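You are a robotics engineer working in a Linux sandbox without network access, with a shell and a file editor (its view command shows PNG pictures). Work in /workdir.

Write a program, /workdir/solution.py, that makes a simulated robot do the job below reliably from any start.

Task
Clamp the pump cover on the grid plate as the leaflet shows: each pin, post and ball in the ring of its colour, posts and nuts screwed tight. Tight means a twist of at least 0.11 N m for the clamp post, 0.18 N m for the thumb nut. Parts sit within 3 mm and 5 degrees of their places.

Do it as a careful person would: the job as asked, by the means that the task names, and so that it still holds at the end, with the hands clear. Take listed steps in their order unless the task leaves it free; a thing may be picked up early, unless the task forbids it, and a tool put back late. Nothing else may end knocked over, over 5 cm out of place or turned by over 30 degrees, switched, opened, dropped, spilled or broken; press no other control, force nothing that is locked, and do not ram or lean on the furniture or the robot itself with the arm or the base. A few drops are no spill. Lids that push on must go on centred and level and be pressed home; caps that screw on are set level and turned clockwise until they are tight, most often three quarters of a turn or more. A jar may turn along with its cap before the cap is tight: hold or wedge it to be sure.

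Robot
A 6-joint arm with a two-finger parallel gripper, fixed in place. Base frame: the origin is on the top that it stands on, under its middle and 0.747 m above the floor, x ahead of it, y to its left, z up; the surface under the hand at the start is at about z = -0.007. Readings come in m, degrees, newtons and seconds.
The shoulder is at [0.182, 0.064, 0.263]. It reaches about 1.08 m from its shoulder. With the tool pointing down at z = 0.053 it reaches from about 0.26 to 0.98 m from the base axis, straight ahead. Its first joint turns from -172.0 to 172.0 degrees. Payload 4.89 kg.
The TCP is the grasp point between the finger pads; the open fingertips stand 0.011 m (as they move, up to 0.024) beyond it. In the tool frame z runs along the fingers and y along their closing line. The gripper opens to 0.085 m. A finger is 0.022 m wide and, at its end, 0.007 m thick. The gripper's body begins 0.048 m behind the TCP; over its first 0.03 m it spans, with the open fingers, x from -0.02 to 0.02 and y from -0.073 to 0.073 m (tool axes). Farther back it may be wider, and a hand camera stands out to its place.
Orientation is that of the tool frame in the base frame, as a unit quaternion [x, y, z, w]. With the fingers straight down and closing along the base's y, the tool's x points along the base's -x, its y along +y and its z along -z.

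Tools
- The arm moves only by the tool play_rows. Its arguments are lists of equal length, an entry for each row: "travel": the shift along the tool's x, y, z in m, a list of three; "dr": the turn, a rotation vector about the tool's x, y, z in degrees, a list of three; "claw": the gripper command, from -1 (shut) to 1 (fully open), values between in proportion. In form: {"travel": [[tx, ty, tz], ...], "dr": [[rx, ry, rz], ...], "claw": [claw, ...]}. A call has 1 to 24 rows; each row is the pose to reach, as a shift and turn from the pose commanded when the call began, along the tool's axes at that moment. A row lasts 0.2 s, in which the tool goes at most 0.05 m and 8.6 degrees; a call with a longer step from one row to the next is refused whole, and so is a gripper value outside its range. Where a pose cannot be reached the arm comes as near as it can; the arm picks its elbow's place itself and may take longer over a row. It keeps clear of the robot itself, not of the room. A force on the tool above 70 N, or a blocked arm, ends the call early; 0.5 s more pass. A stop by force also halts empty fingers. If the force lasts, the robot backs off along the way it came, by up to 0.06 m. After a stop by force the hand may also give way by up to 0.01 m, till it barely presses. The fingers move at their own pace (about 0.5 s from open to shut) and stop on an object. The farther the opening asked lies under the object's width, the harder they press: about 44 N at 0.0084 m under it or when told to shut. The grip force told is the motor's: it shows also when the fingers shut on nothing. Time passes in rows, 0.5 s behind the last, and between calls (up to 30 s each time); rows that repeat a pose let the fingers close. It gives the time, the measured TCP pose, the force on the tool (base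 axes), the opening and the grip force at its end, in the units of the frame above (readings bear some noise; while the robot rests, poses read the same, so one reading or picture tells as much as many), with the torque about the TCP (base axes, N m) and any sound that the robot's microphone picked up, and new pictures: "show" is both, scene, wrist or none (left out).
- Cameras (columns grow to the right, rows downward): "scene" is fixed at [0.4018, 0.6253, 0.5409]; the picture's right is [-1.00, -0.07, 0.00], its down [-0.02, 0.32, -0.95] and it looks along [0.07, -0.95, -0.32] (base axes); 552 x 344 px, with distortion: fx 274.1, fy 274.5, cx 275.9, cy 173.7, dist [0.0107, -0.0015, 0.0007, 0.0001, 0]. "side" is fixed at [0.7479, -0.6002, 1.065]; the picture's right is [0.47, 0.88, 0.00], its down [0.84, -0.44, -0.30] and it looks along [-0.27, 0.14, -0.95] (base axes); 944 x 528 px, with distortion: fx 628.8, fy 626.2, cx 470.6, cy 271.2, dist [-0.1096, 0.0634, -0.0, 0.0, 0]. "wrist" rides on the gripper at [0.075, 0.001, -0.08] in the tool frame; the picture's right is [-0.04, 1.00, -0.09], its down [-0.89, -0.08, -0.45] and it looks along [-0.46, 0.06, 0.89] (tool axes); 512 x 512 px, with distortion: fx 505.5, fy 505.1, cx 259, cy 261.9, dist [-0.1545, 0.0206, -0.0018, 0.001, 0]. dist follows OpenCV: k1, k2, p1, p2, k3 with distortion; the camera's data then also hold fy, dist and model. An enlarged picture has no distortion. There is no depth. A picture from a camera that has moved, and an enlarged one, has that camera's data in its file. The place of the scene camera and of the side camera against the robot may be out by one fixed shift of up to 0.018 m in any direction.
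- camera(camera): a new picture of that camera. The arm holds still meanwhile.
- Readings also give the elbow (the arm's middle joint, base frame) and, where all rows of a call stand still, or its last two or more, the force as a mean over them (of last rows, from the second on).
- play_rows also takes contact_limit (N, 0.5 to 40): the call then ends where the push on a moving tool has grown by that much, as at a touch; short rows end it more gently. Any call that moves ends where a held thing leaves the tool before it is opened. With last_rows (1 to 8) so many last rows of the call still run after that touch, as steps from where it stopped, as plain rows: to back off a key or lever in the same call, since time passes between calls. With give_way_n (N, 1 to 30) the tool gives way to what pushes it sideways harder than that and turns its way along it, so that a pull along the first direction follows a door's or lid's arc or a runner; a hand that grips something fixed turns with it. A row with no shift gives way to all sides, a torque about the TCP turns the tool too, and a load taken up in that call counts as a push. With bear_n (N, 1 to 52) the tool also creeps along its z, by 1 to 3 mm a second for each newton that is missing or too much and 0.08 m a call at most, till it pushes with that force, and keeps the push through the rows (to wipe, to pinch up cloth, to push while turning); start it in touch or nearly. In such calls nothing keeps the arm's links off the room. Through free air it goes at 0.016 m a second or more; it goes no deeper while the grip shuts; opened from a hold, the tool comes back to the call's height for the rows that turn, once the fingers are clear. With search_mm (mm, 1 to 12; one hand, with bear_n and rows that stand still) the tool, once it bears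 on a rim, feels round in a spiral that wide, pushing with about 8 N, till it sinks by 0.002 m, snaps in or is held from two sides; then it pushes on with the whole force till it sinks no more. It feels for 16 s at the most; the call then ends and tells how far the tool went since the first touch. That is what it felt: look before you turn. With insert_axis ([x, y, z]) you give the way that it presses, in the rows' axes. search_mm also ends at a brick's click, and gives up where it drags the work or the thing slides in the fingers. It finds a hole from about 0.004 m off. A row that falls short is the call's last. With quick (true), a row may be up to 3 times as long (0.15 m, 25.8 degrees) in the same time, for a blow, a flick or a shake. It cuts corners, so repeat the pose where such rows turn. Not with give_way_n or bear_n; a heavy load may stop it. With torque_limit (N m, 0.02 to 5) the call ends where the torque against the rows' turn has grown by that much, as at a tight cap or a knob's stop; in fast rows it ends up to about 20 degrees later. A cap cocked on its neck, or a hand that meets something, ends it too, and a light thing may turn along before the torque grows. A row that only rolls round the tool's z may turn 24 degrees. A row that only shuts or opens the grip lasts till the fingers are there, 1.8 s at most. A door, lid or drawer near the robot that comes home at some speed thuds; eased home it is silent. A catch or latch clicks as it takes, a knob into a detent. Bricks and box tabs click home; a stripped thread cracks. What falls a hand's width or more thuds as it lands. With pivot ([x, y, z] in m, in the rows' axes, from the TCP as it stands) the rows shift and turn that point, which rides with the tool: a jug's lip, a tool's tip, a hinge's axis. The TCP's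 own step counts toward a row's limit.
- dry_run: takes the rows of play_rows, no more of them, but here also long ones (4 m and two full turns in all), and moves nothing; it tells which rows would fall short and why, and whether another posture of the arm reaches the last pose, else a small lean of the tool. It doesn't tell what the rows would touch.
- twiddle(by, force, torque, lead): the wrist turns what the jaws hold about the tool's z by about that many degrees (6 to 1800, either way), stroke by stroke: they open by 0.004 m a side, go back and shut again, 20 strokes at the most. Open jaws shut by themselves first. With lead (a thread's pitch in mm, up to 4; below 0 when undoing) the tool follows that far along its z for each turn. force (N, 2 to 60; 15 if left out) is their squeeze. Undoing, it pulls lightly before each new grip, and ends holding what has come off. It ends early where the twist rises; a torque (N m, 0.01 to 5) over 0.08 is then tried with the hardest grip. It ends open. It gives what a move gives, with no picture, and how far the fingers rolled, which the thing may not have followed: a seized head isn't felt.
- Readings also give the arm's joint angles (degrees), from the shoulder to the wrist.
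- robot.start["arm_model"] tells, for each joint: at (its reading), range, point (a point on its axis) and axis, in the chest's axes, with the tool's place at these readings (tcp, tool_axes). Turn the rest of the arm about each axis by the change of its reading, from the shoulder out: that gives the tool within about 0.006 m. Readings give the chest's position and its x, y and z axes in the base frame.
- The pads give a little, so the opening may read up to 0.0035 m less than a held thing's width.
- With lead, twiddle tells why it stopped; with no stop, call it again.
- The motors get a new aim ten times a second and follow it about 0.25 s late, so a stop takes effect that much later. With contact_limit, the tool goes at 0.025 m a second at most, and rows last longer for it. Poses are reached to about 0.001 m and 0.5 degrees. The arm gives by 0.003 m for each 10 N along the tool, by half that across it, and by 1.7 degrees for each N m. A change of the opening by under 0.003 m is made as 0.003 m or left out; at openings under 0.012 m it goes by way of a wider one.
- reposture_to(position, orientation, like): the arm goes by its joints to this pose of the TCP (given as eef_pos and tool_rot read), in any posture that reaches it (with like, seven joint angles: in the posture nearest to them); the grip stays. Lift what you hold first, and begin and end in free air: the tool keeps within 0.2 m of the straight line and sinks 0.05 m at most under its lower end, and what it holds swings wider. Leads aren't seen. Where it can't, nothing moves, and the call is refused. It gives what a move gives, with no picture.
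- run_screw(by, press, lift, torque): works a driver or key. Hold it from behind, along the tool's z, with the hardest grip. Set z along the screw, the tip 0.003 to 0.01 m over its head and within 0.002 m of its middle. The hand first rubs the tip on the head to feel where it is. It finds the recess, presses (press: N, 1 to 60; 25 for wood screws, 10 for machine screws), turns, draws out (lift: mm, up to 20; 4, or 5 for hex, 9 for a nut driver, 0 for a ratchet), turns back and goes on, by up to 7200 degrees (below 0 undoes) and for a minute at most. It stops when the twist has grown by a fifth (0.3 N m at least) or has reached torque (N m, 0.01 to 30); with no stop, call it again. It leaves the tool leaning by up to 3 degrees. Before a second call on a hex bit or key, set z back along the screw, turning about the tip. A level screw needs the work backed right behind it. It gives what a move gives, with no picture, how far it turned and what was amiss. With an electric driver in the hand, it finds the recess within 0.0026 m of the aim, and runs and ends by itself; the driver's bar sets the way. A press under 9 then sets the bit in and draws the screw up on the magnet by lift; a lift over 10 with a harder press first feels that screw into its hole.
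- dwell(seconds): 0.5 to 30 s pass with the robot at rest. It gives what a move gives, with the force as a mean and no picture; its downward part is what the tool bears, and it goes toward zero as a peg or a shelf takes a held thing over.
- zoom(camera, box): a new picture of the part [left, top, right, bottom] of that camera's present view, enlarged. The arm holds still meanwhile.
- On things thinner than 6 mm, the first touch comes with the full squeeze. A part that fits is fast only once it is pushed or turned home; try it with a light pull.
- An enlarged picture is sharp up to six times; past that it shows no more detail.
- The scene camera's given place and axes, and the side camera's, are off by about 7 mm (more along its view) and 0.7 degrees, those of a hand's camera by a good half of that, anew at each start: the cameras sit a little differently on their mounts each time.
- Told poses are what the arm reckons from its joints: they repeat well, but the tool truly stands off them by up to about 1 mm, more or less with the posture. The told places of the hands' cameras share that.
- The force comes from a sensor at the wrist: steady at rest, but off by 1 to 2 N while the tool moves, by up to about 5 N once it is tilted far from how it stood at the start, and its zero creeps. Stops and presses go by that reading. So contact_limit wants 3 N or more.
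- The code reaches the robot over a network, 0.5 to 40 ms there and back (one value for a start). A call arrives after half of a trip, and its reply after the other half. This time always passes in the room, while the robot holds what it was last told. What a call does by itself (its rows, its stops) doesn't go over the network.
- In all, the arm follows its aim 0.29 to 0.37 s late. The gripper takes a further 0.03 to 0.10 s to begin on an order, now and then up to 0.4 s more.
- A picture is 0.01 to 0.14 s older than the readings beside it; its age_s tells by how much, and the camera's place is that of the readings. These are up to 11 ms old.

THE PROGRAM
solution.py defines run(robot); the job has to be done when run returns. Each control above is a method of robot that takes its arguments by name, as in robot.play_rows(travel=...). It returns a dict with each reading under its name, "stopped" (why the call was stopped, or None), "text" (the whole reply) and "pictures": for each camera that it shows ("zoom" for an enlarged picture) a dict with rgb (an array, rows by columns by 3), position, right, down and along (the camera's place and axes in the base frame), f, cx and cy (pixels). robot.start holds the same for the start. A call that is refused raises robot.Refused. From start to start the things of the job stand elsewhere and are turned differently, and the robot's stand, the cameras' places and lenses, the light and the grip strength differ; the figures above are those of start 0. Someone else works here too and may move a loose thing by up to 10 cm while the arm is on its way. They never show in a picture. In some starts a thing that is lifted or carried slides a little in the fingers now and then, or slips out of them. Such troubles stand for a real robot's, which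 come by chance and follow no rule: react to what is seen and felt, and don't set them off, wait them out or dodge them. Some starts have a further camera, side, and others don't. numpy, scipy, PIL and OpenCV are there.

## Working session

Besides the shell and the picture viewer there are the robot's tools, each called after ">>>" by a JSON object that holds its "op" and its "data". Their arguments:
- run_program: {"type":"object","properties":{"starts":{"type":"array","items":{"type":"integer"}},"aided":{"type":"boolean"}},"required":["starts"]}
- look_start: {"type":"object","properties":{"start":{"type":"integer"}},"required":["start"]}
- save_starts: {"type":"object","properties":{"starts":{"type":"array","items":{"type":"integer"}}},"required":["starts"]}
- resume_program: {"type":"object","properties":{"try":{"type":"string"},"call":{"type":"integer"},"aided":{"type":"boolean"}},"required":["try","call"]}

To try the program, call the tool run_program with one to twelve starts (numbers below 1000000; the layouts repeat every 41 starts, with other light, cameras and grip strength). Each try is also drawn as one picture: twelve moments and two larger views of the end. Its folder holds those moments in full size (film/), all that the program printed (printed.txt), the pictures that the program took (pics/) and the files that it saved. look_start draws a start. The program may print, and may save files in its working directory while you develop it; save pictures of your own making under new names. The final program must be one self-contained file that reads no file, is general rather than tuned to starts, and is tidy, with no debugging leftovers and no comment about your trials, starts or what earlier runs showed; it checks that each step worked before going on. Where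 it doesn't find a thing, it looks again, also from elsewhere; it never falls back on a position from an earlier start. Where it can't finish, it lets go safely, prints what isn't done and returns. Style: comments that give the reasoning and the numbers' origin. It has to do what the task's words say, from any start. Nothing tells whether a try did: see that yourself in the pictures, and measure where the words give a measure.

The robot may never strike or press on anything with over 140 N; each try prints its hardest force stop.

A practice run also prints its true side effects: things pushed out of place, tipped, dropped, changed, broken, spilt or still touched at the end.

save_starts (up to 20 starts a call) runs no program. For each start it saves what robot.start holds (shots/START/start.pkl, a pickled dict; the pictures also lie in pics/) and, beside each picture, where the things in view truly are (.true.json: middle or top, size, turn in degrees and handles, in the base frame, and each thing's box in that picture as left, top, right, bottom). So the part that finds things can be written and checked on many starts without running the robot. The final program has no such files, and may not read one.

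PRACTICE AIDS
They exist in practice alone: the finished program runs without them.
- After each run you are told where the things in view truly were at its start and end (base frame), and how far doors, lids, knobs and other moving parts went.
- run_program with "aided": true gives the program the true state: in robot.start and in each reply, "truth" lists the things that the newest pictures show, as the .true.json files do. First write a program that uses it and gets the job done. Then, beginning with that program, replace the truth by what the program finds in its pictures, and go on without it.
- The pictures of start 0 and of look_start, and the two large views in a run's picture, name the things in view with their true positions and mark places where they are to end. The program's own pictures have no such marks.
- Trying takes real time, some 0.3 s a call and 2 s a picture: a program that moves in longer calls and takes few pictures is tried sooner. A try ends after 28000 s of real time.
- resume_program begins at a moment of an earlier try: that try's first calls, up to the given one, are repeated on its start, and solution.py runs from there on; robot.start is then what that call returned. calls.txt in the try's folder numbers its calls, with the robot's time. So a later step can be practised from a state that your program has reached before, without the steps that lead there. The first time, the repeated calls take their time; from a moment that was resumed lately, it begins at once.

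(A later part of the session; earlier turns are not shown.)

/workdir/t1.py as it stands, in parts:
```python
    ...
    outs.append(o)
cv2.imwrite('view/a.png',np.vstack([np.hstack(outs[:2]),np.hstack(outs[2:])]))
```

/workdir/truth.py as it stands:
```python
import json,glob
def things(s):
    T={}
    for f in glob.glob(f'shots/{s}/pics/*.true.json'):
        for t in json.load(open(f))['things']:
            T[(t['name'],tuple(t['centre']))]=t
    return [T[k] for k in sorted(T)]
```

```bash
mkdir -p /workdir/src && cd /workdir && cat > src/a_head.py <<'EOF'
"""Clamp the pump cover on the grid plate, in the order of the leaflet.

The hand camera does all the seeing.  It first finds the plate, whose hole grid
also calibrates the camera's mount and gives the size of the kit.  A survey then
maps the loose parts and whatever stands tall enough to be in the arm's way.
Each part is measured on the table, again in the fingers and once more in its
seat, by fitting its outline to enlarged pictures.

Lengths are in metres and angles in degrees; poses are 4 x 4 matrices in the
base frame unless their name says otherwise.
"""
import itertools

import cv2
import numpy as np
from scipy import ndimage
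from scipy.optimize import least_squares
from scipy.spatial import cKDTree
from scipy.spatial.transform import Rotation

MM = 0.001
UP = np.array([0.0, 0.0, 1.0])


class Setback(Exception):
    """A step did not work out; it may be tried again from a fresh look."""


# ------------------------------------------------------------------ geometry

def unit(v):
    v = np.asarray(v, float)
    return v / np.maximum(np.linalg.norm(v, axis=-1, keepdims=True), 1e-12)


def length(v):
    return float(np.linalg.norm(v))


def pose(position=(0, 0, 0), axes=np.eye(3)):
    result = np.eye(4)
    result[:3, :3], result[:3, 3] = axes, position
    return result


def shift(x=0.0, y=0.0, z=0.0):
    return pose((x, y, z))


def turn(axis, degrees):
    """The pose that turns about one of the axes 'x', 'y' and 'z'."""
    i, j = {"x": (1, 2), "y": (2, 0), "z": (0, 1)}[axis]
    c, s = np.cos(np.radians(degrees)), np.sin(np.radians(degrees))
    result = np.eye(4)
    result[i, i], result[i, j], result[j, i], result[j, j] = c, -s, s, c
    return result


def inverse(frame):
    return pose(-frame[:3, :3].T @ frame[:3, 3], frame[:3, :3].T)


def apply(frame, points):
    return np.asarray(points, float) @ frame[:3, :3].T + frame[:3, 3]


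def moved(frame, offset):
    """The same pose, shifted in the base frame."""
    return pose(frame[:3, 3] + offset, frame[:3, :3])


def rotation_matrix(radians):
    return cv2.Rodrigues(np.asarray(radians, float))[0]


def rotation_vector(axes):
    return Rotation.from_matrix(axes).as_rotvec(degrees=True)


def angle_between(a, b):
    return float(np.degrees(np.arccos(np.clip(unit(a) @ unit(b), -1, 1))))


def bearing(v):
    return float(np.degrees(np.arctan2(v[1], v[0])))


def heading(degrees):
    return turn("z", degrees)[:3, 0]


def wrapped(degrees):
    return (degrees + 180.0) % 360.0 - 180.0


def frame_along(origin, z_axis):
    """A frame with this z axis and a level y axis."""
    z_axis = unit(z_axis)
    y_axis = np.cross(UP, z_axis)
    y_axis = unit(y_axis) if length(y_axis) > 1e-6 else np.array([0.0, 1.0, 0.0])
    return pose(origin, np.column_stack([np.cross(y_axis, z_axis), y_axis, z_axis]))


def line_of_poses(start, end, step=40 * MM, swing=7.5):
    """Poses from start (left out) to end, spaced within what one row may do."""
    offset = end[:3, 3] - start[:3, 3]
    spin = rotation_vector(start[:3, :3].T @ end[:3, :3])
    count = max(1, int(np.ceil(max(length(offset) / step, length(spin) / swing))))
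    return [pose(start[:3, 3] + k * offset, start[:3, :3] @ rotation_matrix(np.radians(k * spin)))
            for k in np.arange(1, count + 1) / count]
EOF
cat > src/b_arm.py <<'EOF'
# ----------------------------------------------------------------------- arm

class Kinematics:
    """Closed-form kinematics of the arm, elbow up, measured from its arm_model."""

    def __init__(self, start):
        model = start["arm_model"]
        joints = [0, 1, 3, 4, 5, 6]  # the model's third joint is a dummy
        points = np.array(model["point"])[joints]
        axes = unit(np.array(model["axis"])[joints])
        self.limits = np.array(model["range"])[joints]
        self.shoulder = np.array(start["chest position"]) + points[0]
        self.upper_arm = length(np.cross(points[2] - points[1], axes[1]))
        self.forearm = length(np.cross(points[3] - points[2], axes[1]))
        self.side_step = (points[4] - points[0]) @ axes[1]
        self.wrist_step = (points[5] - points[4]) @ axes[4]
        self.hand = (np.array(model["tcp"]) - points[4]) @ axes[5]

    def solve(self, tool):
        """Joint angles and the arm's centre line (elbow to wrist), or None if out of reach."""
        x_axis, z_axis = tool[:3, 0], tool[:3, 2]
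        wrist = tool[:3, 3] - self.hand * z_axis - self.shoulder
        radius = np.hypot(wrist[0], wrist[1])
        if radius < 1.05 * self.side_step:
            return None
        pan = np.arctan2(wrist[1], wrist[0]) - np.arcsin(self.side_step / radius)
        out = np.array([np.cos(pan), np.sin(pan), 0.0])
        side = np.array([-out[1], out[0], 0.0])
        pitch = np.arctan2(-z_axis @ out, -z_axis[2])
        link = np.cos(pitch) * out - np.sin(pitch) * UP
        fore_end = wrist - self.wrist_step * link - self.side_step * side
        a, b = self.upper_arm, self.forearm
        cosine = (fore_end @ fore_end - a * a - b * b) / (2 * a * b)
        if abs(cosine) > 1:
            return None
        elbow = np.arccos(cosine)
        lift = np.arctan2(fore_end @ out, fore_end[2]) - np.arctan2(b * np.sin(elbow), a + b * cosine)
        angles = np.degrees([pan, lift, elbow, lift + elbow - pitch, np.arccos(-z_axis @ side),
                             np.arctan2(link @ tool[:3, 1], -link @ x_axis)])
        line = [a * (np.sin(lift) * out + np.cos(lift) * UP), fore_end,
                fore_end + self.side_step * side, wrist]
        return angles, self.shoulder + np.array(line)

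    def slack(self, angles):
        """Degrees left before a joint's end, the stretched elbow or the wrist's singularity."""
        ends = min((angles - self.limits[:, 0]).min(), (self.limits[:, 1] - angles).min())
        return min(ends - 3.0, angles[2] - 14.0, 72.0 - abs(angles[4] - 90.0))

    @staticmethod
    def tool_axes(angles):
        pan, lift, elbow, bend, sway, roll = angles
        return (turn("z", pan) @ turn("y", lift + elbow - bend) @ turn("x", sway - 90)
                @ turn("y", 180) @ turn("z", roll))[:3, :3]


FULL_OPENING = 85 * MM
SHUT = 0.0


def finger_reach(opening):
    """How far the fingertips stand beyond the TCP; they swing on an arc as they shut."""
    return float(np.interp(opening / MM, [22, 43, 64, 85], [24.0, 22.4, 18.2, 11.1])) * MM


class Arm:
    """Moves the tool to poses in the base frame and takes the hand camera's pictures."""

    ROWS = 24  # the most that one call takes

    def __init__(self, robot):
        self.robot = robot
        self.kinematics = Kinematics(robot.start)
        self.reading = robot.start
        self.aim = self.tool  # rows count from the commanded pose, so it is kept here
        self.gap = FULL_OPENING  # the opening asked
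        self.lens = robot.start["pictures"]["wrist"]
        self.told_mount = inverse(self.tool) @ camera_frame(self.lens)
        self.mount_error = np.eye(4)

    @property
    def tool(self):
        return pose(self.reading["eef_pos"], Rotation.from_quat(self.reading["tool_rot"]).as_matrix())

    @property
    def opening(self):
        return self.reading["opening"]

    @property
    def force(self):
        return np.array(self.reading.get("mean force", self.reading["ft_force"]))

    @property
    def mount(self):
        return self.told_mount @ self.mount_error

    def _rows(self, poses):
        steps = [inverse(self.aim) @ p for p in poses]
        claw = float(np.clip(2 * self.gap / FULL_OPENING - 1, -1, 1))
        return dict(travel=[s[:3, 3].tolist() for s in steps],
                    dr=[rotation_vector(s[:3, :3]).tolist() for s in steps],
                    claw=[claw] * len(steps))

    def follow(self, poses, **options):
        """Play one row for each pose; tells whether all of them ran."""
        for first in range(0, len(poses), self.ROWS):
            batch = poses[first:first + self.ROWS]
            self.reading = self.robot.play_rows(**self._rows(batch), **options)
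            cut_short = bool(self.reading["stopped"]) or "out of reach" in self.reading["text"]
            if cut_short or "bear_n" in options:
                self.resync()
            else:
                self.aim = batch[-1]
            if cut_short:
                return False
        return True

    def resync(self):
        """Take the commanded pose from the readings after a call that moved it by itself."""
        tool = self.tool
        unturned = length(rotation_vector(self.aim[:3, :3].T @ tool[:3, :3])) < 0.7
        self.aim = pose(tool[:3, 3], (self.aim if unturned else tool)[:3, :3])

    def move(self, goal, step=40 * MM, rest=0, **options):
        """Go in a straight line, then stand for `rest` rows."""
        return self.follow(line_of_poses(self.aim, goal, step) + [goal] * rest, **options)

    def set_gap(self, gap):
        self.gap = gap
        self.follow([self.aim] * 2)

    def can_reach(self, poses):
        """The robot's own verdict, which also knows where the arm would meet itself."""
        picks = np.unique(np.linspace(0, len(poses) - 1, min(len(poses), 12)).round().astype(int))
        return "fall short" not in self.robot.dry_run(**self._rows([poses[i] for i in picks]))["text"]

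    def view_from(self, tool):
        """The camera as it would stand at this tool pose, to project with."""
        return View(self.lens, tool @ self.mount)

    def _view(self, picture):
        view = View(picture, camera_frame(picture) @ self.mount_error)
        view.tool, view.opening = view.frame @ inverse(self.mount), self.opening
        return view

    def picture(self):
        return self._view(self.robot.camera(camera="wrist")["pictures"]["wrist"])

    def close_up(self, points):
        """An enlarged picture that holds these points; six times is as sharp as it gets."""
        pixels = self.view_from(self.tool).project(points)
        size = np.array(self.lens["rgb"].shape[1::-1])
        side = int(np.clip(np.ptp(pixels, axis=0).max(), size.min() / 6, size.min()))
        middle = (pixels.min(0) + pixels.max(0)) / 2
        left, top = np.clip(middle - side / 2, 0, size - side).astype(int).tolist()
        reply = self.robot.zoom(camera="wrist", box=[left, top, left + side, top + side])
        return self._view(reply["pictures"]["zoom"])
EOF
cat > src/c_view.py <<'EOF'
# ------------------------------------------------------------------ pictures

def camera_frame(picture):
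    axes = np.column_stack([picture["right"], picture["down"], picture["along"]])
    return pose(picture["position"], Rotation.from_matrix(axes).as_matrix())


class View:
    """A picture and the camera that took it."""

    def __init__(self, picture, frame):
        self.rgb = picture["rgb"]
        self.frame = frame
        self.focal = np.array([picture["f"], picture.get("fy", picture["f"])])
        self.centre = np.array([picture["cx"], picture["cy"]])
        self.distortion = np.array(picture.get("dist", np.zeros(5)), float)
        self.tool = self.opening = None  # the hand at that moment, set by Arm

    @property
    def eye(self):
        return self.frame[:3, 3]

    def _distort(self, flat):
        k1, k2, p1, p2, k3 = self.distortion
        x, y = flat[..., 0], flat[..., 1]
        # Capped beyond the picture's corners, where the polynomial would fold back.
        r2 = np.minimum(x * x + y * y, 1.3)
        gain = 1 + r2 * (k1 + r2 * (k2 + r2 * k3))
        return np.stack([x * gain + 2 * p1 * x * y + p2 * (r2 + 2 * x * x),
                         y * gain + 2 * p2 * x * y + p1 * (r2 + 2 * y * y)], -1)

    def project(self, points):
        local = apply(inverse(self.frame), points)
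        flat = np.clip(local[..., :2] / np.maximum(local[..., 2:], 1e-4), -5, 5)
        return self._distort(flat) * self.focal + self.centre

    def rays(self, pixels):
        seen = (np.asarray(pixels, float) - self.centre) / self.focal
        flat = seen
        for _ in range(12):
            flat = flat + seen - self._distort(flat)
        return unit(np.concatenate([flat, np.ones_like(flat[..., :1])], -1)) @ self.frame[:3, :3].T

    def on_level(self, pixels, z):
        """Where these pixels' rays meet the level plane at height z."""
        rays = self.rays(pixels)
        return self.eye + rays * (z - self.eye[2]) / np.minimum(rays[..., 2:], -1e-3)

    def holds(self, pixels, border=2):
        size = np.array(self.rgb.shape[1::-1])
        return np.all((pixels >= border) & (pixels <= size - 1 - border), -1)

    def pixel_size(self, point):
        return (point - self.eye) @ self.frame[:3, 2] / self.focal[0]


def sample(image, pixels):
    """The image's values at these (fractional) pixels, in the pixels' shape."""
    grid = np.asarray(pixels, np.float32)
    table = grid.reshape(len(grid), -1, 2)
    values = cv2.remap(image, table, None, cv2.INTER_LINEAR, borderMode=cv2.BORDER_REPLICATE)
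    return values.reshape(grid.shape[:-1] + image.shape[2:])


def circle(count):
    angles = np.linspace(0, 2 * np.pi, count, endpoint=False)
    return np.column_stack([np.cos(angles), np.sin(angles), np.zeros(count)])


def log_image(rgb, blur):
    """Logarithmic values make contrast independent of the light; the offset damps dark grain."""
    return np.log(cv2.GaussianBlur(rgb.astype(np.float32), (0, 0), blur) + 12.0)
EOF
cat > src/d_plate.py <<'EOF'
# --------------------------------------------------------------------- plate

# The kit is drawn to a 30 mm grid; all its sizes scale with the pitch that is measured.
PITCH = 30 * MM
GRID = np.array([(i, j, 0.0) for i in range(-3, 4) for j in range(-2, 3)])
HOLE_RADIUS = 4.9 * MM
RING_RADIUS = 12 * MM


class Plate:
    """The grid plate: its frame lies on the top face at the middle hole, x along its length."""

    def __init__(self, frame, scale):
        self.frame, self.scale = frame, scale
        self.rings = {}  # colour -> hole numbers

    @property
    def holes(self):
        return apply(self.frame, GRID * PITCH * self.scale)

    @property
    def middle(self):
        return self.frame[:3, 3]

    def around_holes(self, radius, count=24):
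        return self.holes[:, None] + circle(count) * radius * self.scale


def dark_spots(view):
    """Pixels of round spots of a hole's size that are darker than all their surroundings."""
    value = log_image(view.rgb.max(2), 1.0)
    smooth = cv2.GaussianBlur(value, (0, 0), 2.0)
    pixels = np.argwhere(smooth == ndimage.minimum_filter(smooth, 7))[:, ::-1]
    rims = view.on_level(pixels, 0.0)[:, None] + circle(16) * 1.7 * HOLE_RADIUS
    depth = np.percentile(sample(value, view.project(rims)), 15, axis=1) - sample(value, pixels)
    return pixels[depth > 0.15]


def guess_plate(view):
    """The plate from one picture, taken to lie at z = 0, and how many of its holes show."""
    pixels = dark_spots(view)
    if len(pixels) < 10:
        return None, 0
    spots = view.on_level(pixels, 0.0) @ [1, 1j, 0]
    pairs = cKDTree(np.column_stack([spots.real, spots.imag])).query_pairs(1.15 * PITCH)
    best, most = None, 0
    for a, b in sorted(pairs):
        origin, step = spots[a], spots[b] - spots[a]
        if abs(step) < 0.8 * PITCH:
            continue
        for reach in (1.6, 3.2, 8.0):  # grow a square lattice from this pair
            cells = (spots - origin) / step
            near = (abs(cells - cells.round()) < 0.16) & (abs(cells) < reach)
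            if near.sum() < 4:
                break
            step, origin = np.polyfit(cells[near].round(), spots[near], 1)
        else:
            for quarter in (1, 1j):
                found = np.unique((cells[near] / quarter).round())
                middles = (GRID @ [1, 1j, 0])[:, None]
                within = (abs((found - middles).real) < 3.5) & (abs((found - middles).imag) < 2.5)
                count = within.sum(1)
                if count.max() > most:
                    middle = origin + step * quarter * middles[count.argmax(), 0]
                    frame = shift(middle.real, middle.imag) @ turn("z", np.angle(step * quarter, True))
                    best, most = Plate(frame, abs(step) / PITCH), int(count.max())
    return best, most


def hole_pixels(view, plate, doubt):
    """Numbers and exact pixels of the holes that show, sought within `doubt` of their places."""
    value = log_image(view.rgb.max(2), 0.8)
    linear = np.exp(value)
    guess = view.project(plate.holes)
    spokes = view.project(plate.around_holes(HOLE_RADIUS)) - guess[:, None]
    span = np.linspace(-1, 1, 21) * doubt / view.pixel_size(plate.middle)
    offsets = np.array(list(itertools.product(span, span)))
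    trial = guess[None, :, None] + offsets[:, None, None]
    contrast = sample(value, trial + 1.35 * spokes[:, ::3]) - sample(value, trial + 0.6 * spokes[:, ::3])
    centres = guess + offsets[np.clip(contrast, -0.4, 0.4).sum((1, 2)).argmax()]

    radii = np.linspace(0.5, 1.5, 41)
    basis = np.column_stack([circle(24)[:, :2], np.ones(24)])
    for _ in range(3):  # each spoke's edge is the centroid of its steepest rise
        rays = centres[:, None, None] + spokes[:, :, None] * radii[:, None]
        rise = np.gradient(sample(linear, rays), axis=2)
        rise = np.maximum(rise - 0.5 * rise.max(2, keepdims=True), 1e-9)
        edges = (rise * radii).sum(2) / rise.sum(2)
        fit = np.linalg.lstsq(basis, edges.T, rcond=None)[0]
        centres = centres + fit[0][:, None] * spokes[:, 0] + fit[1][:, None] * spokes[:, 6]
    round_enough = ((edges - (basis @ fit).T).std(1) < 0.05) & (abs(fit[2] - 1) < 0.2)
    good = round_enough & view.holds(rays).all((1, 2))
    return np.flatnonzero(good), centres[good]


def adjust(plate, sightings, free_mount):
    """Fit the plate, and the camera's seat on its bracket, to (view, holes, pixels) sightings.

    Returns the plate, the further mount correction and the median miss in metres.
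    """
    def unpack(x):
        frame = moved(plate.frame, x[:3]) @ turn("z", np.degrees(x[3]))
        return Plate(frame, plate.scale + x[4]), pose(x[5:8], rotation_matrix(x[8:11]))

    def misses(x):
        fitted, mount = unpack(x)
        result = []
        for (view, numbers, pixels), wobble in zip(sightings, x[11:].reshape(-1, 6)):
            camera = moved(view.frame, wobble[:3]) @ pose(axes=rotation_matrix(wobble[3:])) @ mount
            local = apply(inverse(camera), fitted.holes[numbers])
            seen = view.rays(pixels) @ view.frame[:3, :3]
            result.append((local[:, :2] - seen[:, :2] * local[:, 2:] / seen[:, 2:]).ravel())
        return np.concatenate(result)

    # Expected errors: the mount's and the told poses' from the robot's description.
    mount_spread = [4 * MM] * 3 + [0.01] * 3 if free_mount else [1e-6] * 6
    spread = np.array(mount_spread + ([0.3 * MM] * 3 + [0.0005] * 3) * len(sightings))
    fit = least_squares(lambda x: np.concatenate([misses(x) / (0.08 * MM), x[5:] / spread]),
                        np.zeros(5 + len(spread)), loss="soft_l1", f_scale=2.0, x_scale=1e-3)
    DBG['wobble'] = fit.x[11:].reshape(-1, 6)  #DEV
    return (*unpack(fit.x), float(np.median(abs(misses(fit.x)))))
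EOF
cat > build.py <<'EOF'
"""build.py [exp.py] : concatenates src/*.py (+ an experiment file). --final drops #DEV lines."""
import sys,glob
final='--final' in sys.argv
extra=[a for a in sys.argv[1:] if not a.startswith('--')]
parts=[open(f).read().rstrip('\n') for f in sorted(glob.glob('src/*.py'))]
if final:
    text='\n\n\n'.join(parts)
    text='\n'.join(l for l in text.split('\n') if '#DEV' not in l)+'\n'
else:
    parts.insert(1,open('dev.py').read())
    open('lib.py','w').write('\n\n\n'.join(parts)+'\n')
    text='\n\n\n'.join(parts+[open(e).read() for e in extra])+'\n'
if '--lib' not in sys.argv: open('solution.py','w').write(text)
compile(text,'solution.py','exec')
EOF
cat > dev.py <<'EOF'
import pickle, time, traceback
DBG = {}
np.set_printoptions(suppress=True, precision=4, linewidth=200)
def dbg(*a):
    if DBG.get('echo'): print(*a)
    else:
        with open('log.txt', 'a') as f: print(*a, file=f)
def keep(name, thing):
    if not DBG.get('echo'): pickle.dump(plain(thing), open(name + '.pkl', 'wb'))
def plain(t):
    if isinstance(t, (list, tuple)): return [plain(x) for x in t]
    if isinstance(t, dict): return {k: plain(v) for k, v in t.items()}
    if type(t).__name__ in ('View', 'Plate'): return {'__cls': type(t).__name__, **{k: v for k, v in t.__dict__.items() if not k.startswith('_')}}
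    return t
def revive(t):
    if isinstance(t, list): return [revive(x) for x in t]
    if isinstance(t, dict):
        if '__cls' in t:
            o = object.__new__(globals()[t['__cls']]); o.__dict__.update(t); return o
        return {k: revive(v) for k, v in t.items()}
    return t
def load(f): return revive(pickle.load(open(f, 'rb')))
EOF
cat > exp1.py <<'EOF'
def down(p, yaw, lean=0):
    return pose(p) @ turn('z', yaw) @ turn('y', 180 + lean)
def glide(arm, goal):
    k=arm.kinematics; a=k.solve(arm.aim)[0]; b=k.solve(goal)[0]
    n=int(max(length(goal[:3,3]-arm.aim[:3,3])/0.04, 1))
    while True:
        ps=[pose(arm.aim[:3,3]*(1-t)+goal[:3,3]*t,k.tool_axes(a*(1-t)+b*t)) for t in np.arange(n+2)/(n+1)]
        if max(length(rotation_vector(p[:3,:3].T@q[:3,:3])) for p,q in zip(ps,ps[1:]))<8: break
        n+=2
    ok=arm.follow(ps[1:]+[goal]*2)
    if not ok: dbg('FAIL',arm.reading['text'])
def look_pose(arm,target,dist,yaw,lean,pixel=(256,200)):
    R=down((0,0,0),yaw,lean)
    v=arm.view_from(R)
    return moved(R,target-(v.eye+v.rays(pixel)*dist))
def calib(arm):
    k=arm.kinematics
    dbg(k.solve(arm.tool)[0],arm.reading['joint angles'],k.__dict__)
    arm.move(moved(arm.aim,UP*(0.38-arm.aim[2,3])))
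    views=[]
    for az in (-25,-55,5):
        glide(arm,down(heading(az)*0.5+UP*0.38,az,8))
        v=arm.picture(); views.append(v)
        plate,n=guess_plate(v); dbg(az,n)
        if n>=30: break
    dbg(plate.frame,plate.scale)
    S=[];az=bearing(plate.middle)
    for dist,yaw,lean in [(0.3,0,20),(0.28,0,-15),(0.25,90,0),(0.25,150,0),(0.25,-90,0),(0.18,0,0)]:
        g=look_pose(arm,plate.middle,dist,az+yaw,lean)
        s=k.solve(g)
        if s is None or k.slack(s[0])<0: dbg('skip',yaw,lean); continue
        glide(arm,g)
        v=arm.close_up(plate.around_holes(0.015).reshape(-1,3)); views.append(v)
        S.append((v,*hole_pixels(v,plate,12*MM)))
        t=time.time()
        plate,mount,miss=adjust(plate,S,True) if len(S)>1 else (plate,np.eye(4),0)
        dbg(len(S[-1][1]),plate.middle*1000,plate.scale,mount[:3,3]*1000,rotation_vector(mount[:3,:3]),miss*1000,time.time()-t)
    dbg(DBG['wobble']*1000)
    arm.mount_error=mount
    for v in views: v.frame=v.frame@mount
    keep('calib',[views,plate,mount])
    return plate
def run(robot):
    arm=Arm(robot)
    plate=calib(arm)
    arm.gap=0.02
    glide(arm,down(plate.middle+UP*0.035,bearing(plate.middle)))
    arm.move(moved(arm.aim,-UP*0.02),step=0.001,contact_limit=4)
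    dbg('touch',arm.tool[2,3]-0.024,plate.middle[2])
EOF
python3 build.py exp1.py
```

```text
(no output)
```

>>> {"op": "run_program", "data": {"starts": [0,1]}}

```text
start 0: the program crashed; ended at 6 s after 5 calls; force stops 0; side effects: none; picture: runs/008_start0/film.png
truly, at the start (base frame, m): locating pin middle [0.374, -0.91, 0.013], turned -160.0 degrees; locating pin middle [0.226, -0.817, 0.013], turned 81.0 degrees; rest pin middle [0.521, -0.547, 0.008], turned -175.0 degrees; tooling ball middle [0.365, -0.655, 0.022], turned 4.0 degrees; pump cover middle [0.373, -0.34, 0.006], turned -85.0 degrees; clamp arm middle [0.525, -0.439, -0.002], turned 144.0 degrees; clamp arm middle [0.452, -0.079, -0.002], turned 20.0 degrees; clamp post middle [0.282, -0.624, 0.003], turned 103.0 degrees; thumb nut middle [0.547, -0.332, 0.002], turned -32.0 degrees; clamp post middle [0.294, -0.796, 0.003], turned 170.0 degrees; thumb nut middle [0.472, -0.332, 0.002], turned -59.0 degrees; fixture leaflet middle [0.052, -0.482, 0.137], turned 106.0 degrees; pin holder middle [0.409, -0.732, 0.001], turned 46.0 degrees
truly, at the end (base frame, m): locating pin middle [0.374, -0.91, 0.013], turned -160.0 degrees; locating pin middle [0.226, -0.817, 0.013], turned 81.0 degrees; rest pin middle [0.521, -0.547, 0.008], turned -175.0 degrees; tooling ball middle [0.365, -0.655, 0.022], turned 4.0 degrees; pump cover middle [0.373, -0.34, 0.006], turned -85.0 degrees; clamp arm middle [0.525, -0.439, -0.002], turned 144.0 degrees; clamp arm middle [0.452, -0.079, -0.002], turned 20.0 degrees; clamp post middle [0.282, -0.624, 0.003], turned 103.0 degrees; thumb nut middle [0.547, -0.332, 0.002], turned -32.0 degrees; clamp post middle [0.294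, -0.796, 0.003], turned 170.0 degrees; thumb nut middle [0.472, -0.332, 0.002], turned -59.0 degrees; fixture leaflet middle [0.052, -0.482, 0.137], turned 106.0 degrees
  lhs /= scale
  lhs /= scale
 ** On entry to DLASCL parameter number  4 had an illegal value
 ** On entry to DLASCL parameter number  4 had an illegal value
 ** On entry to ZLASCL parameter number  4 had an illegal value
 ** On entry to ZLASCL parameter number  4 had an illegal value
 ** On entry to DLASCL parameter number  5 had an illegal value
 ** On entry to ZLASCL parameter number  4 had an illegal value
Traceback (most recent call last):
  File "solution.py", line 537, in run
    plate=calib(arm)
  File "solution.py", line 516, in calib
    plate,n=guess_plate(v); dbg(az,n)
            ~~~~~~~~~~~^^^
  File "solution.py", line 425, in guess_plate
    step, origin = np.polyfit(cells[near].round(), spots[near], 1)
                   ~~~~~~~~~~^^^^^^^^^^^^^^^^^^^^^^^^^^^^^^^^^^^^^
numpy.linalg.LinAlgError: SVD did not converge in Linear Least Squares

start 1: the program crashed; ended at 3 s after 3 calls; force stops 0; side effects: none; picture: runs/008_start1/film.png
truly, at the start (base frame, m): locating pin middle [0.445, -0.315, 0.011], turned -6.0 degrees; locating pin middle [0.56, -0.019, 0.011], turned 140.0 degrees; rest pin middle [0.45, -0.111, 0.006], turned -110.0 degrees; tooling ball middle [0.248, -0.161, 0.02], turned 114.0 degrees; pump cover middle [0.698, -0.253, 0.004], turned 137.0 degrees; clamp arm middle [0.783, -0.15, -0.004], turned 74.0 degrees; clamp arm middle [0.655, 0.019, -0.004], turned 158.0 degrees; clamp post middle [0.369, -0.021, 0.001], turned -118.0 degrees; thumb nut middle [0.871, -0.014, 0.0], turned -53.0 degrees; clamp post middle [0.426,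 -0.206, 0.001], turned 58.0 degrees; thumb nut middle [0.769, -0.031, 0.0], turned 64.0 degrees; pin holder middle [0.349, -0.134, 0.0], turned 8.0 degrees
truly, at the end (base frame, m): locating pin middle [0.445, -0.315, 0.011], turned -6.0 degrees; locating pin middle [0.56, -0.019, 0.011], turned 140.0 degrees; rest pin middle [0.45, -0.111, 0.006], turned -110.0 degrees; tooling ball middle [0.248, -0.161, 0.02], turned 114.0 degrees; pump cover middle [0.698, -0.253, 0.004], turned 137.0 degrees; clamp arm middle [0.783, -0.15, -0.004], turned 74.0 degrees; clamp arm middle [0.655, 0.019, -0.004], turned 158.0 degrees; clamp post middle [0.369, -0.021, 0.001], turned -118.0 degrees; thumb nut middle [0.871, -0.014, 0.0], turned -53.0 degrees; clamp post middle [0.426, -0.206, 0.001], turned 58.0 degrees; thumb nut middle [0.769, -0.031, 0.0], turned 64.0 degrees; pin holder middle [0.349, -0.134, 0.0], turned 8.0 degrees
  lhs /= scale
  lhs /= scale
 ** On entry to DLASCL parameter number  4 had an illegal value
 ** On entry to DLASCL parameter number  4 had an illegal value
 ** On entry to ZLASCL parameter number  4 had an illegal value
 ** On entry to ZLASCL parameter number  4 had an illegal value
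 ** On entry to DLASCL parameter number  5 had an illegal value
 ** On entry to ZLASCL parameter number  4 had an illegal value
Traceback (most recent call last):
  File "solution.py", line 537, in run
    plate=calib(arm)
  File "solution.py", line 516, in calib
    plate,n=guess_plate(v); dbg(az,n)
            ~~~~~~~~~~~^^^
  File "solution.py", line 425, in guess_plate
    step, origin = np.polyfit(cells[near].round(), spots[near], 1)
                   ~~~~~~~~~~^^^^^^^^^^^^^^^^^^^^^^^^^^^^^^^^^^^^^
numpy.linalg.LinAlgError: SVD did not converge in Linear Least Squares
```

```bash
cd /workdir; ls runs/00[78]*; cat runs/00[78]*/log.txt
```

```text
runs/008_start0:
calls.txt
film
film.png
log.txt
pics
printed.txt
solution.py

runs/008_start1:
calls.txt
film
film.png
log.txt
pics
printed.txt
solution.py
[-62.4094  35.4221  72.8078 108.1283  90.0531 -62.4094] [-62.4, 10.6, 0.0, 109.1, 119.6, 90.0, -62.3] {'limits': array([[-170.,  170.],
       [ -95.,  112.],
       [   2.,  164.],
       [ -66.,  273.],
       [-170.,  170.],
       [-175.,  175.]]), 'shoulder': array([ 0.06  , -0.0001,  0.2629]), 'upper_arm': 0.42500357166306973, 'forearm': 0.39197505608696875, 'side_step': np.float64(0.13403277708002256), 'wrist_step': np.float64(-0.09998968117415688), 'hand': np.float64(0.24209334869170437)}
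-25 0
[-56.5412  28.4159  78.623  107.0389  90.     -56.5412] [-56.5, 2.9, 0.0, 112.1, 114.9, 90.0, -56.6] {'limits': array([[-170.,  170.],
       [ -95.,  112.],
       [   2.,  164.],
       [ -66.,  273.],
       [-170.,  170.],
       [-175.,  175.]]), 'shoulder': array([0.0599, 0.0001, 0.2631]), 'upper_arm': 0.4250470210334488, 'forearm': 0.39197732020568277, 'side_step': np.float64(0.1340002919440656), 'wrist_step': np.float64(-0.10000613903789364), 'hand': np.float64(0.24207820584928394)}
```

```bash
cd /workdir && python3 - <<'EOF'
import re
def sub(f,a,b):
    s=open(f).read(); assert s.count(a)==1,(f,a,s.count(a)); open(f,'w').write(s.replace(a,b))
open('ed.py','w').write('''def sub(f,a,b):
    s=open(f).read(); assert s.count(a)==1,(f,a[:60],s.count(a)); open(f,'w').write(s.replace(a,b))
def between(f,a,b,new):
    """replace from the start of a up to (not including) b; b=None: to the end"""
    s=open(f).read(); assert s.count(a)==1,(f,a[:60],s.count(a)); i=s.index(a); j=len(s) if b is None else s.index(b,i+1); open(f,'w').write(s[:i]+new+s[j:])
''')
sub('src/b_arm.py',"(points[5] - points[4]) @ axes[4]","abs((points[5] - points[4]) @ axes[4])")
sub('src/d_plate.py',"if near.sum() < 4:","if len(np.unique(cells[near].round())) < 4:")
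sub('build.py',"text='\\n\\n\\n'.join(parts+[open(e).read() for e in extra])+'\\n'","text='\\n\\n\\n'.join(parts+[open(e).read() for e in extra])+'''\n_run = run\ndef run(robot):\n    try: _run(robot)\n    except Exception: dbg(traceback.format_exc()); print('CRASH', traceback.format_exc()[-300:])\n'''")
EOF
python3 build.py exp1.py; cat > t2.py <<'EOF'
from lib import *
import glob
for f in sorted(glob.glob('shots/*/start.pkl'),key=lambda f:int(f.split('/')[1])):
    d=pickle.load(open(f,'rb')); p=d['pictures']['wrist']
    v=View(p,camera_frame(p)); t=time.time()
    pl,n=guess_plate(v)
    print(f.split('/')[1],(len(dark_spots(v)),n,round(time.time()-t,1)),end='; ')
k=Kinematics(d);print(k.solve(pose(d['eef_pos'],Rotation.from_quat(d['tool_rot']).as_matrix()))[0],d['joint angles'])
EOF
python3 t2.py
```

```text
 ** On entry to DLASCL parameter number  4 had an illegal value
 ** On entry to DLASCL parameter number  4 had an illegal value
 ** On entry to ZLASCL parameter number  4 had an illegal value
 ** On entry to ZLASCL parameter number  4 had an illegal value
 ** On entry to DLASCL parameter number  5 had an illegal value
 ** On entry to ZLASCL parameter number  4 had an illegal value
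numpy/lib/_polynomial_impl.py:674: RuntimeWarning: divide by zero encountered in divide
  lhs /= scale
numpy/lib/_polynomial_impl.py:674: RuntimeWarning: invalid value encountered in divide
  lhs /= scale
Traceback (most recent call last):
  File "/workdir/t2.py", line 6, in <module>
    pl,n=guess_plate(v)
         ~~~~~~~~~~~^^^
  File "/workdir/lib.py", line 425, in guess_plate
    step, origin = np.polyfit(cells[near].round(), spots[near], 1)
                   ~~~~~~~~~~^^^^^^^^^^^^^^^^^^^^^^^^^^^^^^^^^^^^^
numpy.linalg.LinAlgError: SVD did not converge in Linear Least Squares
```

>>> {"op": "run_program", "data": {"starts": [0,1]}}

```text
start 0: the program ran to its end; ended at 6 s after 5 calls; force stops 0; side effects: none; picture: runs/009_start0/film.png
truly, at the start (base frame, m): locating pin middle [0.374, -0.91, 0.013], turned -160.0 degrees; locating pin middle [0.226, -0.817, 0.013], turned 81.0 degrees; rest pin middle [0.521, -0.547, 0.008], turned -175.0 degrees; tooling ball middle [0.365, -0.655, 0.022], turned 4.0 degrees; pump cover middle [0.373, -0.34, 0.006], turned -85.0 degrees; clamp arm middle [0.525, -0.439, -0.002], turned 144.0 degrees; clamp arm middle [0.452, -0.079, -0.002], turned 20.0 degrees; clamp post middle [0.282, -0.624, 0.003], turned 103.0 degrees; thumb nut middle [0.547, -0.332, 0.002], turned -32.0 degrees; clamp post middle [0.294, -0.796, 0.003], turned 170.0 degrees; thumb nut middle [0.472, -0.332, 0.002], turned -59.0 degrees; fixture leaflet middle [0.052, -0.482, 0.137], turned 106.0 degrees; pin holder middle [0.409, -0.732, 0.001], turned 46.0 degrees
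truly, at the end (base frame, m): locating pin middle [0.374, -0.91, 0.013], turned -160.0 degrees; locating pin middle [0.226, -0.817, 0.013], turned 81.0 degrees; rest pin middle [0.521, -0.547, 0.008], turned -175.0 degrees; tooling ball middle [0.365, -0.655, 0.022], turned 4.0 degrees; pump cover middle [0.373, -0.34, 0.006], turned -85.0 degrees; clamp arm middle [0.525, -0.439, -0.002], turned 144.0 degrees; clamp arm middle [0.452, -0.079, -0.002], turned 20.0 degrees; clamp post middle [0.282, -0.624, 0.003], turned 103.0 degrees; thumb nut middle [0.547, -0.332, 0.002], turned -32.0 degrees; clamp post middle [0.294, -0.796, 0.003], turned 170.0 degrees; thumb nut middle [0.472, -0.332, 0.002], turned -59.0 degrees; fixture leaflet middle [0.052, -0.482, 0.137], turned 106.0 degrees
  lhs /= scale
  lhs /= scale
 ** On entry to DLASCL parameter number  4 had an illegal value
 ** On entry to DLASCL parameter number  4 had an illegal value
 ** On entry to ZLASCL parameter number  4 had an illegal value
 ** On entry to ZLASCL parameter number  4 had an illegal value
 ** On entry to DLASCL parameter number  5 had an illegal value
 ** On entry to ZLASCL parameter number  4 had an illegal value
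    raise LinAlgError("SVD did not converge in Linear Least Squares")
numpy.linalg.LinAlgError: SVD did not converge in Linear Least Squares

start 1: the program ran to its end; ended at 3 s after 3 calls; force stops 0; side effects: none; picture: runs/009_start1/film.png
truly, at the start (base frame, m): locating pin middle [0.445, -0.315, 0.011], turned -6.0 degrees; locating pin middle [0.56, -0.019, 0.011], turned 140.0 degrees; rest pin middle [0.45, -0.111, 0.006], turned -110.0 degrees; tooling ball middle [0.248, -0.161, 0.02], turned 114.0 degrees; pump cover middle [0.698, -0.253, 0.004], turned 137.0 degrees; clamp arm middle [0.783, -0.15, -0.004], turned 74.0 degrees; clamp arm middle [0.655, 0.019, -0.004], turned 158.0 degrees; clamp post middle [0.369, -0.021, 0.001], turned -118.0 degrees; thumb nut middle [0.871, -0.014, 0.0], turned -53.0 degrees; clamp post middle [0.426, -0.206, 0.001], turned 58.0 degrees; thumb nut middle [0.769, -0.031, 0.0], turned 64.0 degrees; pin holder middle [0.349, -0.134, 0.0], turned 8.0 degrees
truly, at the end (base frame, m): locating pin middle [0.445, -0.315, 0.011], turned -6.0 degrees; locating pin middle [0.56, -0.019, 0.011], turned 140.0 degrees; rest pin middle [0.45, -0.111, 0.006], turned -110.0 degrees; tooling ball middle [0.248, -0.161, 0.02], turned 114.0 degrees; pump cover middle [0.698, -0.253, 0.004], turned 137.0 degrees; clamp arm middle [0.783, -0.15, -0.004], turned 74.0 degrees; clamp arm middle [0.655, 0.019, -0.004], turned 158.0 degrees; clamp post middle [0.369, -0.021, 0.001], turned -118.0 degrees; thumb nut middle [0.871, -0.014, 0.0], turned -53.0 degrees; clamp post middle [0.426, -0.206, 0.001], turned 58.0 degrees; thumb nut middle [0.769, -0.031, 0.0], turned 64.0 degrees; pin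 holder middle [0.349, -0.134, 0.0], turned 8.0 degrees
  lhs /= scale
  lhs /= scale
 ** On entry to DLASCL parameter number  4 had an illegal value
 ** On entry to DLASCL parameter number  4 had an illegal value
 ** On entry to ZLASCL parameter number  4 had an illegal value
 ** On entry to ZLASCL parameter number  4 had an illegal value
 ** On entry to DLASCL parameter number  5 had an illegal value
 ** On entry to ZLASCL parameter number  4 had an illegal value
    raise LinAlgError("SVD did not converge in Linear Least Squares")
numpy.linalg.LinAlgError: SVD did not converge in Linear Least Squares
```

```bash
cd /workdir; cat runs/009*/log.txt | grep -v '^ *\[ *-[0-9]*\., '
```

```text
[-62.4094  10.5617 109.0586 119.5187  90.0531 -62.4094] [-62.4, 10.6, 0.0, 109.1, 119.6, 90.0, -62.3] {'limits': array([[-170.,  170.],
       [   2.,  164.],
-25 0
Traceback (most recent call last):
  File "solution.py", line 545, in run
    try: _run(robot)
         ~~~~^^^^^^^
  File "solution.py", line 537, in run
    plate=calib(arm)
  File "solution.py", line 516, in calib
    plate,n=guess_plate(v); dbg(az,n)
            ~~~~~~~~~~~^^^
  File "solution.py", line 425, in guess_plate
    step, origin = np.polyfit(cells[near].round(), spots[near], 1)
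                   ~~~~~~~~~~^^^^^^^^^^^^^^^^^^^^^^^^^^^^^^^^^^^^^
numpy.linalg.LinAlgError: SVD did not converge in Linear Least Squares

[-56.5412   2.9274 112.0496 114.977   90.     -56.5412] [-56.5, 2.9, 0.0, 112.1, 114.9, 90.0, -56.6] {'limits': array([[-170.,  170.],
       [   2.,  164.],
Traceback (most recent call last):
  File "solution.py", line 545, in run
    try: _run(robot)
         ~~~~^^^^^^^
  File "solution.py", line 537, in run
    plate=calib(arm)
  File "solution.py", line 516, in calib
    plate,n=guess_plate(v); dbg(az,n)
            ~~~~~~~~~~~^^^
  File "solution.py", line 425, in guess_plate
    step, origin = np.polyfit(cells[near].round(), spots[near], 1)
                   ~~~~~~~~~~^^^^^^^^^^^^^^^^^^^^^^^^^^^^^^^^^^^^^
numpy.linalg.LinAlgError: SVD did not converge in Linear Least Squares
```

```bash
cd /workdir && python3 - <<'EOF'
from ed import *
sub('src/d_plate.py',"            step, origin = np.polyfit(cells[near].round(), spots[near], 1)","            step, origin = np.linalg.lstsq(np.vander(cells[near].round(), 2), spots[near], rcond=None)[0]")
sub('exp1.py',"    dbg(k.solve(arm.tool)[0],arm.reading['joint angles'],k.__dict__)\n","")
EOF
python3 build.py exp1.py; python3 t2.py
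```

```text
0 (40, 22, 0.0); 1 (76, 32, 0.0); 2 (88, 35, 0.0); 3 (30, 6, 0.0); 4 (96, 23, 0.0); 5 (97, 15, 0.0); 6 (98, 35, 0.0); 7 (72, 35, 0.0); 9 (77, 7, 0.0); 10 (17, 0, 0.0); 11 (74, 35, 0.0); 12 (105, 26, 0.0); 13 (91, 35, 0.0); 14 (68, 35, 0.0); 15 (72, 26, 0.0); 16 (66, 35, 0.0); 17 (72, 28, 0.0); 18 (69, 4, 0.0); 19 (31, 12, 0.0); 41 (77, 35, 0.0); 42 (19, 0, 0.0); 43 (56, 35, 0.0); 44 (97, 28, 0.0); 45 (88, 34, 0.0); 46 (55, 31, 0.0); 47 (57, 31, 0.0); 48 (58, 0, 0.0); 50 (1, 0, 0.0); 51 (41, 7, 0.0); 53 (52, 31, 0.0); 55 (64, 35, 0.0); 56 (48, 17, 0.0); 57 (61, 0, 0.0); 59 (82, 35, 0.0); 60 (30, 16, 0.0); 82 (2, 0, 0.0); [-27.3014  13.0333 105.7899 118.7706  90.1018 -27.3014] [-27.3, 13.0, 0.0, 105.8, 118.7, 90.0, -27.3]
```

>>> {"op": "run_program", "data": {"starts": [0,1]}}

```text
start 0: the program ran to its end; ended at 36 s after 20 calls; force stops 0; side effects: none; picture: runs/010_start0/film.png
truly, at the start (base frame, m): locating pin middle [0.374, -0.91, 0.013], turned -160.0 degrees; locating pin middle [0.226, -0.817, 0.013], turned 81.0 degrees; rest pin middle [0.521, -0.547, 0.008], turned -175.0 degrees; tooling ball middle [0.365, -0.655, 0.022], turned 4.0 degrees; pump cover middle [0.373, -0.34, 0.006], turned -85.0 degrees; clamp arm middle [0.525, -0.439, -0.002], turned 144.0 degrees; clamp arm middle [0.452, -0.079, -0.002], turned 20.0 degrees; clamp post middle [0.282, -0.624, 0.003], turned 103.0 degrees; thumb nut middle [0.547, -0.332, 0.002], turned -32.0 degrees; clamp post middle [0.294, -0.796, 0.003], turned 170.0 degrees; thumb nut middle [0.472, -0.332, 0.002], turned -59.0 degrees; fixture leaflet middle [0.052, -0.482, 0.137], turned 106.0 degrees; pin holder middle [0.409, -0.732, 0.001], turned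 46.0 degrees
truly, at the end (base frame, m): locating pin middle [0.374, -0.91, 0.013], turned -160.0 degrees; locating pin middle [0.226, -0.817, 0.013], turned 81.0 degrees; rest pin middle [0.521, -0.547, 0.008], turned -175.0 degrees; tooling ball middle [0.365, -0.655, 0.022], turned 4.0 degrees; pump cover middle [0.373, -0.34, 0.006], turned -85.0 degrees; clamp arm middle [0.525, -0.439, -0.002], turned 144.0 degrees; clamp arm middle [0.452, -0.079, -0.002], turned 20.0 degrees; clamp post middle [0.282, -0.624, 0.003], turned 103.0 degrees; thumb nut middle [0.547, -0.332, 0.002], turned -32.0 degrees; clamp post middle [0.294, -0.796, 0.003], turned 170.0 degrees; thumb nut middle [0.472, -0.332, 0.002], turned -59.0 degrees; pin holder middle [0.409, -0.732, 0.001], turned 46.0 degrees; fixture leaflet middle [0.052, -0.482, 0.137], turned 106.0 degrees

start 1: the program ran to its end; ended at 33 s after 18 calls; force stops 0; side effects: none; picture: runs/010_start1/film.png
truly, at the start (base frame, m): locating pin middle [0.445, -0.315, 0.011], turned -6.0 degrees; locating pin middle [0.56, -0.019, 0.011], turned 140.0 degrees; rest pin middle [0.45, -0.111, 0.006], turned -110.0 degrees; tooling ball middle [0.248, -0.161, 0.02], turned 114.0 degrees; pump cover middle [0.698, -0.253, 0.004], turned 137.0 degrees; clamp arm middle [0.783, -0.15, -0.004], turned 74.0 degrees; clamp arm middle [0.655, 0.019, -0.004], turned 158.0 degrees; clamp post middle [0.369, -0.021, 0.001], turned -118.0 degrees; thumb nut middle [0.871, -0.014, 0.0], turned -53.0 degrees; clamp post middle [0.426, -0.206, 0.001], turned 58.0 degrees; thumb nut middle [0.769, -0.031, 0.0], turned 64.0 degrees; pin holder middle [0.349, -0.134, 0.0], turned 8.0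 degrees
truly, at the end (base frame, m): locating pin middle [0.445, -0.315, 0.011], turned -6.0 degrees; locating pin middle [0.56, -0.019, 0.011], turned 140.0 degrees; rest pin middle [0.45, -0.111, 0.006], turned -110.0 degrees; tooling ball middle [0.248, -0.161, 0.02], turned 114.0 degrees; pump cover middle [0.698, -0.253, 0.004], turned 137.0 degrees; clamp arm middle [0.783, -0.15, -0.004], turned 74.0 degrees; clamp arm middle [0.655, 0.019, -0.004], turned 158.0 degrees; clamp post middle [0.369, -0.021, 0.001], turned -118.0 degrees; thumb nut middle [0.871, -0.014, 0.0], turned -53.0 degrees; clamp post middle [0.426, -0.206, 0.001], turned 58.0 degrees; thumb nut middle [0.769, -0.031, 0.0], turned 64.0 degrees; pin holder middle [0.349, -0.134, 0.0], turned 8.0 degrees; fixture leaflet middle [0.644, 0.19, 0.115], turned 4.0 degrees
```

```bash
cd /workdir; cat runs/010*/log.txt | tail -40
```

```text
-25 0
-55 35
[[-0.0932 -0.9956  0.      0.386 ]
 [ 0.9956 -0.0932  0.     -0.5063]
 [ 0.      0.      1.      0.    ]
 [ 0.      0.      0.      1.    ]] 0.9275187104981432
35 [ 386.0083 -506.2836    0.    ] 0.9275187104981432 [0. 0. 0.] [0. 0. 0.] 0 0.000202178955078125
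35 [ 388.8084 -506.5561    5.2446] 0.9192710304204778 [-0.0493 -0.4181  0.298 ] [-0.5023  0.2874 -0.0383] 0.011047627213511303 0.22408342361450195
34 [ 388.0741 -507.0768    5.2964] 0.9263064670530493 [-0.6122  0.1935 -2.0717] [-0.4325  0.2101 -0.0029] 0.016198565562211033 0.4283006191253662
35 [ 388.0525 -507.213     5.6618] 0.925750580092424 [-0.7229  0.6657 -2.2015] [-0.3472  0.2149  0.0085] 0.018518718921292643 0.654099702835083
34 [ 387.992  -507.1022    5.7132] 0.9234597672865614 [-0.7234  0.5805 -1.5713] [-0.3392  0.2437  0.0129] 0.01872925804326242 0.7942726612091064
29 [ 388.0421 -507.1465    5.6013] 0.9266660577563954 [-0.7841  0.5405 -2.4052] [-0.363   0.2499  0.0005] 0.017481334250040587 1.1361596584320068
[[ 0.0466 -0.0194 -0.001  -0.3758 -0.0189  0.0857]
 [-0.0698 -0.0827 -0.1247 -1.3053  0.1148 -0.4192]
 [-0.0309 -0.0061  0.2377  0.4726 -0.4178 -0.4585]
 [ 0.0952  0.2381  0.0128  1.3677 -0.1111  0.2596]
 [ 0.1764 -0.2417 -0.102   0.1852  0.5216  0.5731]
 [-0.2236  0.1122 -0.0102 -0.2986 -0.0511 -0.0306]]
touch 0.0057 0.0056013068144072945
-25 35
[[ 0.9911 -0.1328  0.      0.6039]
 [ 0.1328  0.9911  0.     -0.14  ]
 [ 0.      0.      1.      0.    ]
 [ 0.      0.      0.      1.    ]] 0.938013820251278
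33 [ 603.935  -140.0358    0.    ] 0.938013820251278 [0. 0. 0.] [0. 0. 0.] 0 0.00023293495178222656
35 [ 605.7325 -139.1875    3.9366] 0.9427544030567687 [0.0074 0.2156 0.2415] [-0.2974  0.3665 -0.3275] 0.006978209316336331 0.18738293647766113
35 [ 606.2749 -137.9546    4.2894] 0.9308300320695202 [1.4315 0.1061 3.7453] [-0.2645  0.3584 -0.33  ] 0.009968055945192011 0.31963539123535156
35 [ 606.4066 -137.8151    4.4055] 0.9286666774421048 [1.5533 0.2963 4.3488] [-0.2348  0.3613 -0.3321] 0.011776799630070292 0.6553845405578613
34 [ 606.382  -137.8354    4.3474] 0.9304585697859402 [1.4947 0.3336 3.8321] [-0.2372  0.381  -0.3328] 0.012275750284373435 0.6636955738067627
28 [ 606.3616 -137.8216    4.2914] 0.9307429173441548 [1.494  0.3189 3.7988] [-0.2466  0.3795 -0.3358] 0.012259378005540639 0.9103620052337646
[[-0.0486  0.1757  0.0334 -0.0164 -0.0249  0.3351]
 [-0.0914 -0.1303  0.0297 -0.4592  0.0629 -0.414 ]
 [ 0.1518 -0.047  -0.2169  0.3327 -0.1514 -0.3883]
 [-0.2002 -0.0159 -0.1224  0.4627 -0.0558  0.0824]
 [ 0.0635  0.0799  0.2052 -0.0304  0.2861  0.3213]
 [ 0.1207 -0.058   0.0672 -0.2939 -0.0922  0.0246]]
touch 0.004299999999999998 0.0042914041392240485
```

```bash
cd /workdir
cat > t3.py <<'EOF'
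from lib import *
import json
views,plate,mount=load('runs/010_start0/calib.pkl')
s=plate.scale
def V(f):
    p=json.load(open(f+'.json')); p['rgb']=cv2.imread(f+'.png')[...,::-1]
    return View(p,camera_frame(p)@mount)
def rect(v,o,ex,ey,xr,yr,res=0.1):
    xx,yy=np.meshgrid(np.arange(*xr,res),np.arange(yr[1],yr[0],-res))
    P=o+(xx[...,None]*ex+yy[...,None]*ey)*MM*s
    im=sample(np.ascontiguousarray(v.rgb),v.project(P))[...,::-1].copy()
    for x in range(xr[0],xr[1],5):
        i=int((x-xr[0])/res); im[::5,i]=(0,0,0); cv2.putText(im,str(x),(i,10),0,0.35,(0,0,255))
    for y in range(yr[0]+5,yr[1],5):
        i=int((yr[1]-y)/res); im[i,::5]=(0,0,0); cv2.putText(im,str(y),(0,i),0,0.35,(0,0,255))
    return im
out=[]
for f,c,pix in [('005',(0.226,-0.817),(257,103)),('006',(0.365,-0.655),(238,180)),('015',(0.521,-0.547),(250,80)),('024',(0.472,-0.332),(255,200))]:
    v=V(f'runs/004_start0/pics/{f}_zoom'); o=np.array([*c,-0.0068]); ex=unit(np.cross(UP,v.eye-o))
    r=v.rays(pix); n=np.cross(ex,UP); q=v.eye+r*((o-v.eye)@n)/(r@n); o[:2]=q[:2]
    out.append(rect(v,o,ex,UP,(-15,15),(-5,70)))
v=V('runs/004_start0/pics/008_zoom'); o=np.array([0.294,-0.796,0.0034]); ey=heading(170); ex=unit(np.cross(ey,v.eye-o))
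out.append(rect(v,o-ey*0.028,ex,ey,(-15,15),(-5,70)))
cv2.imwrite('view/a.png',np.hstack(out))
v=views[1]
cv2.imwrite('view/b.png',np.hstack([views[1].rgb,views[2].rgb,views[4].rgb])[...,::-1])
EOF
python3 t3.py
```

```text
(no output)
```

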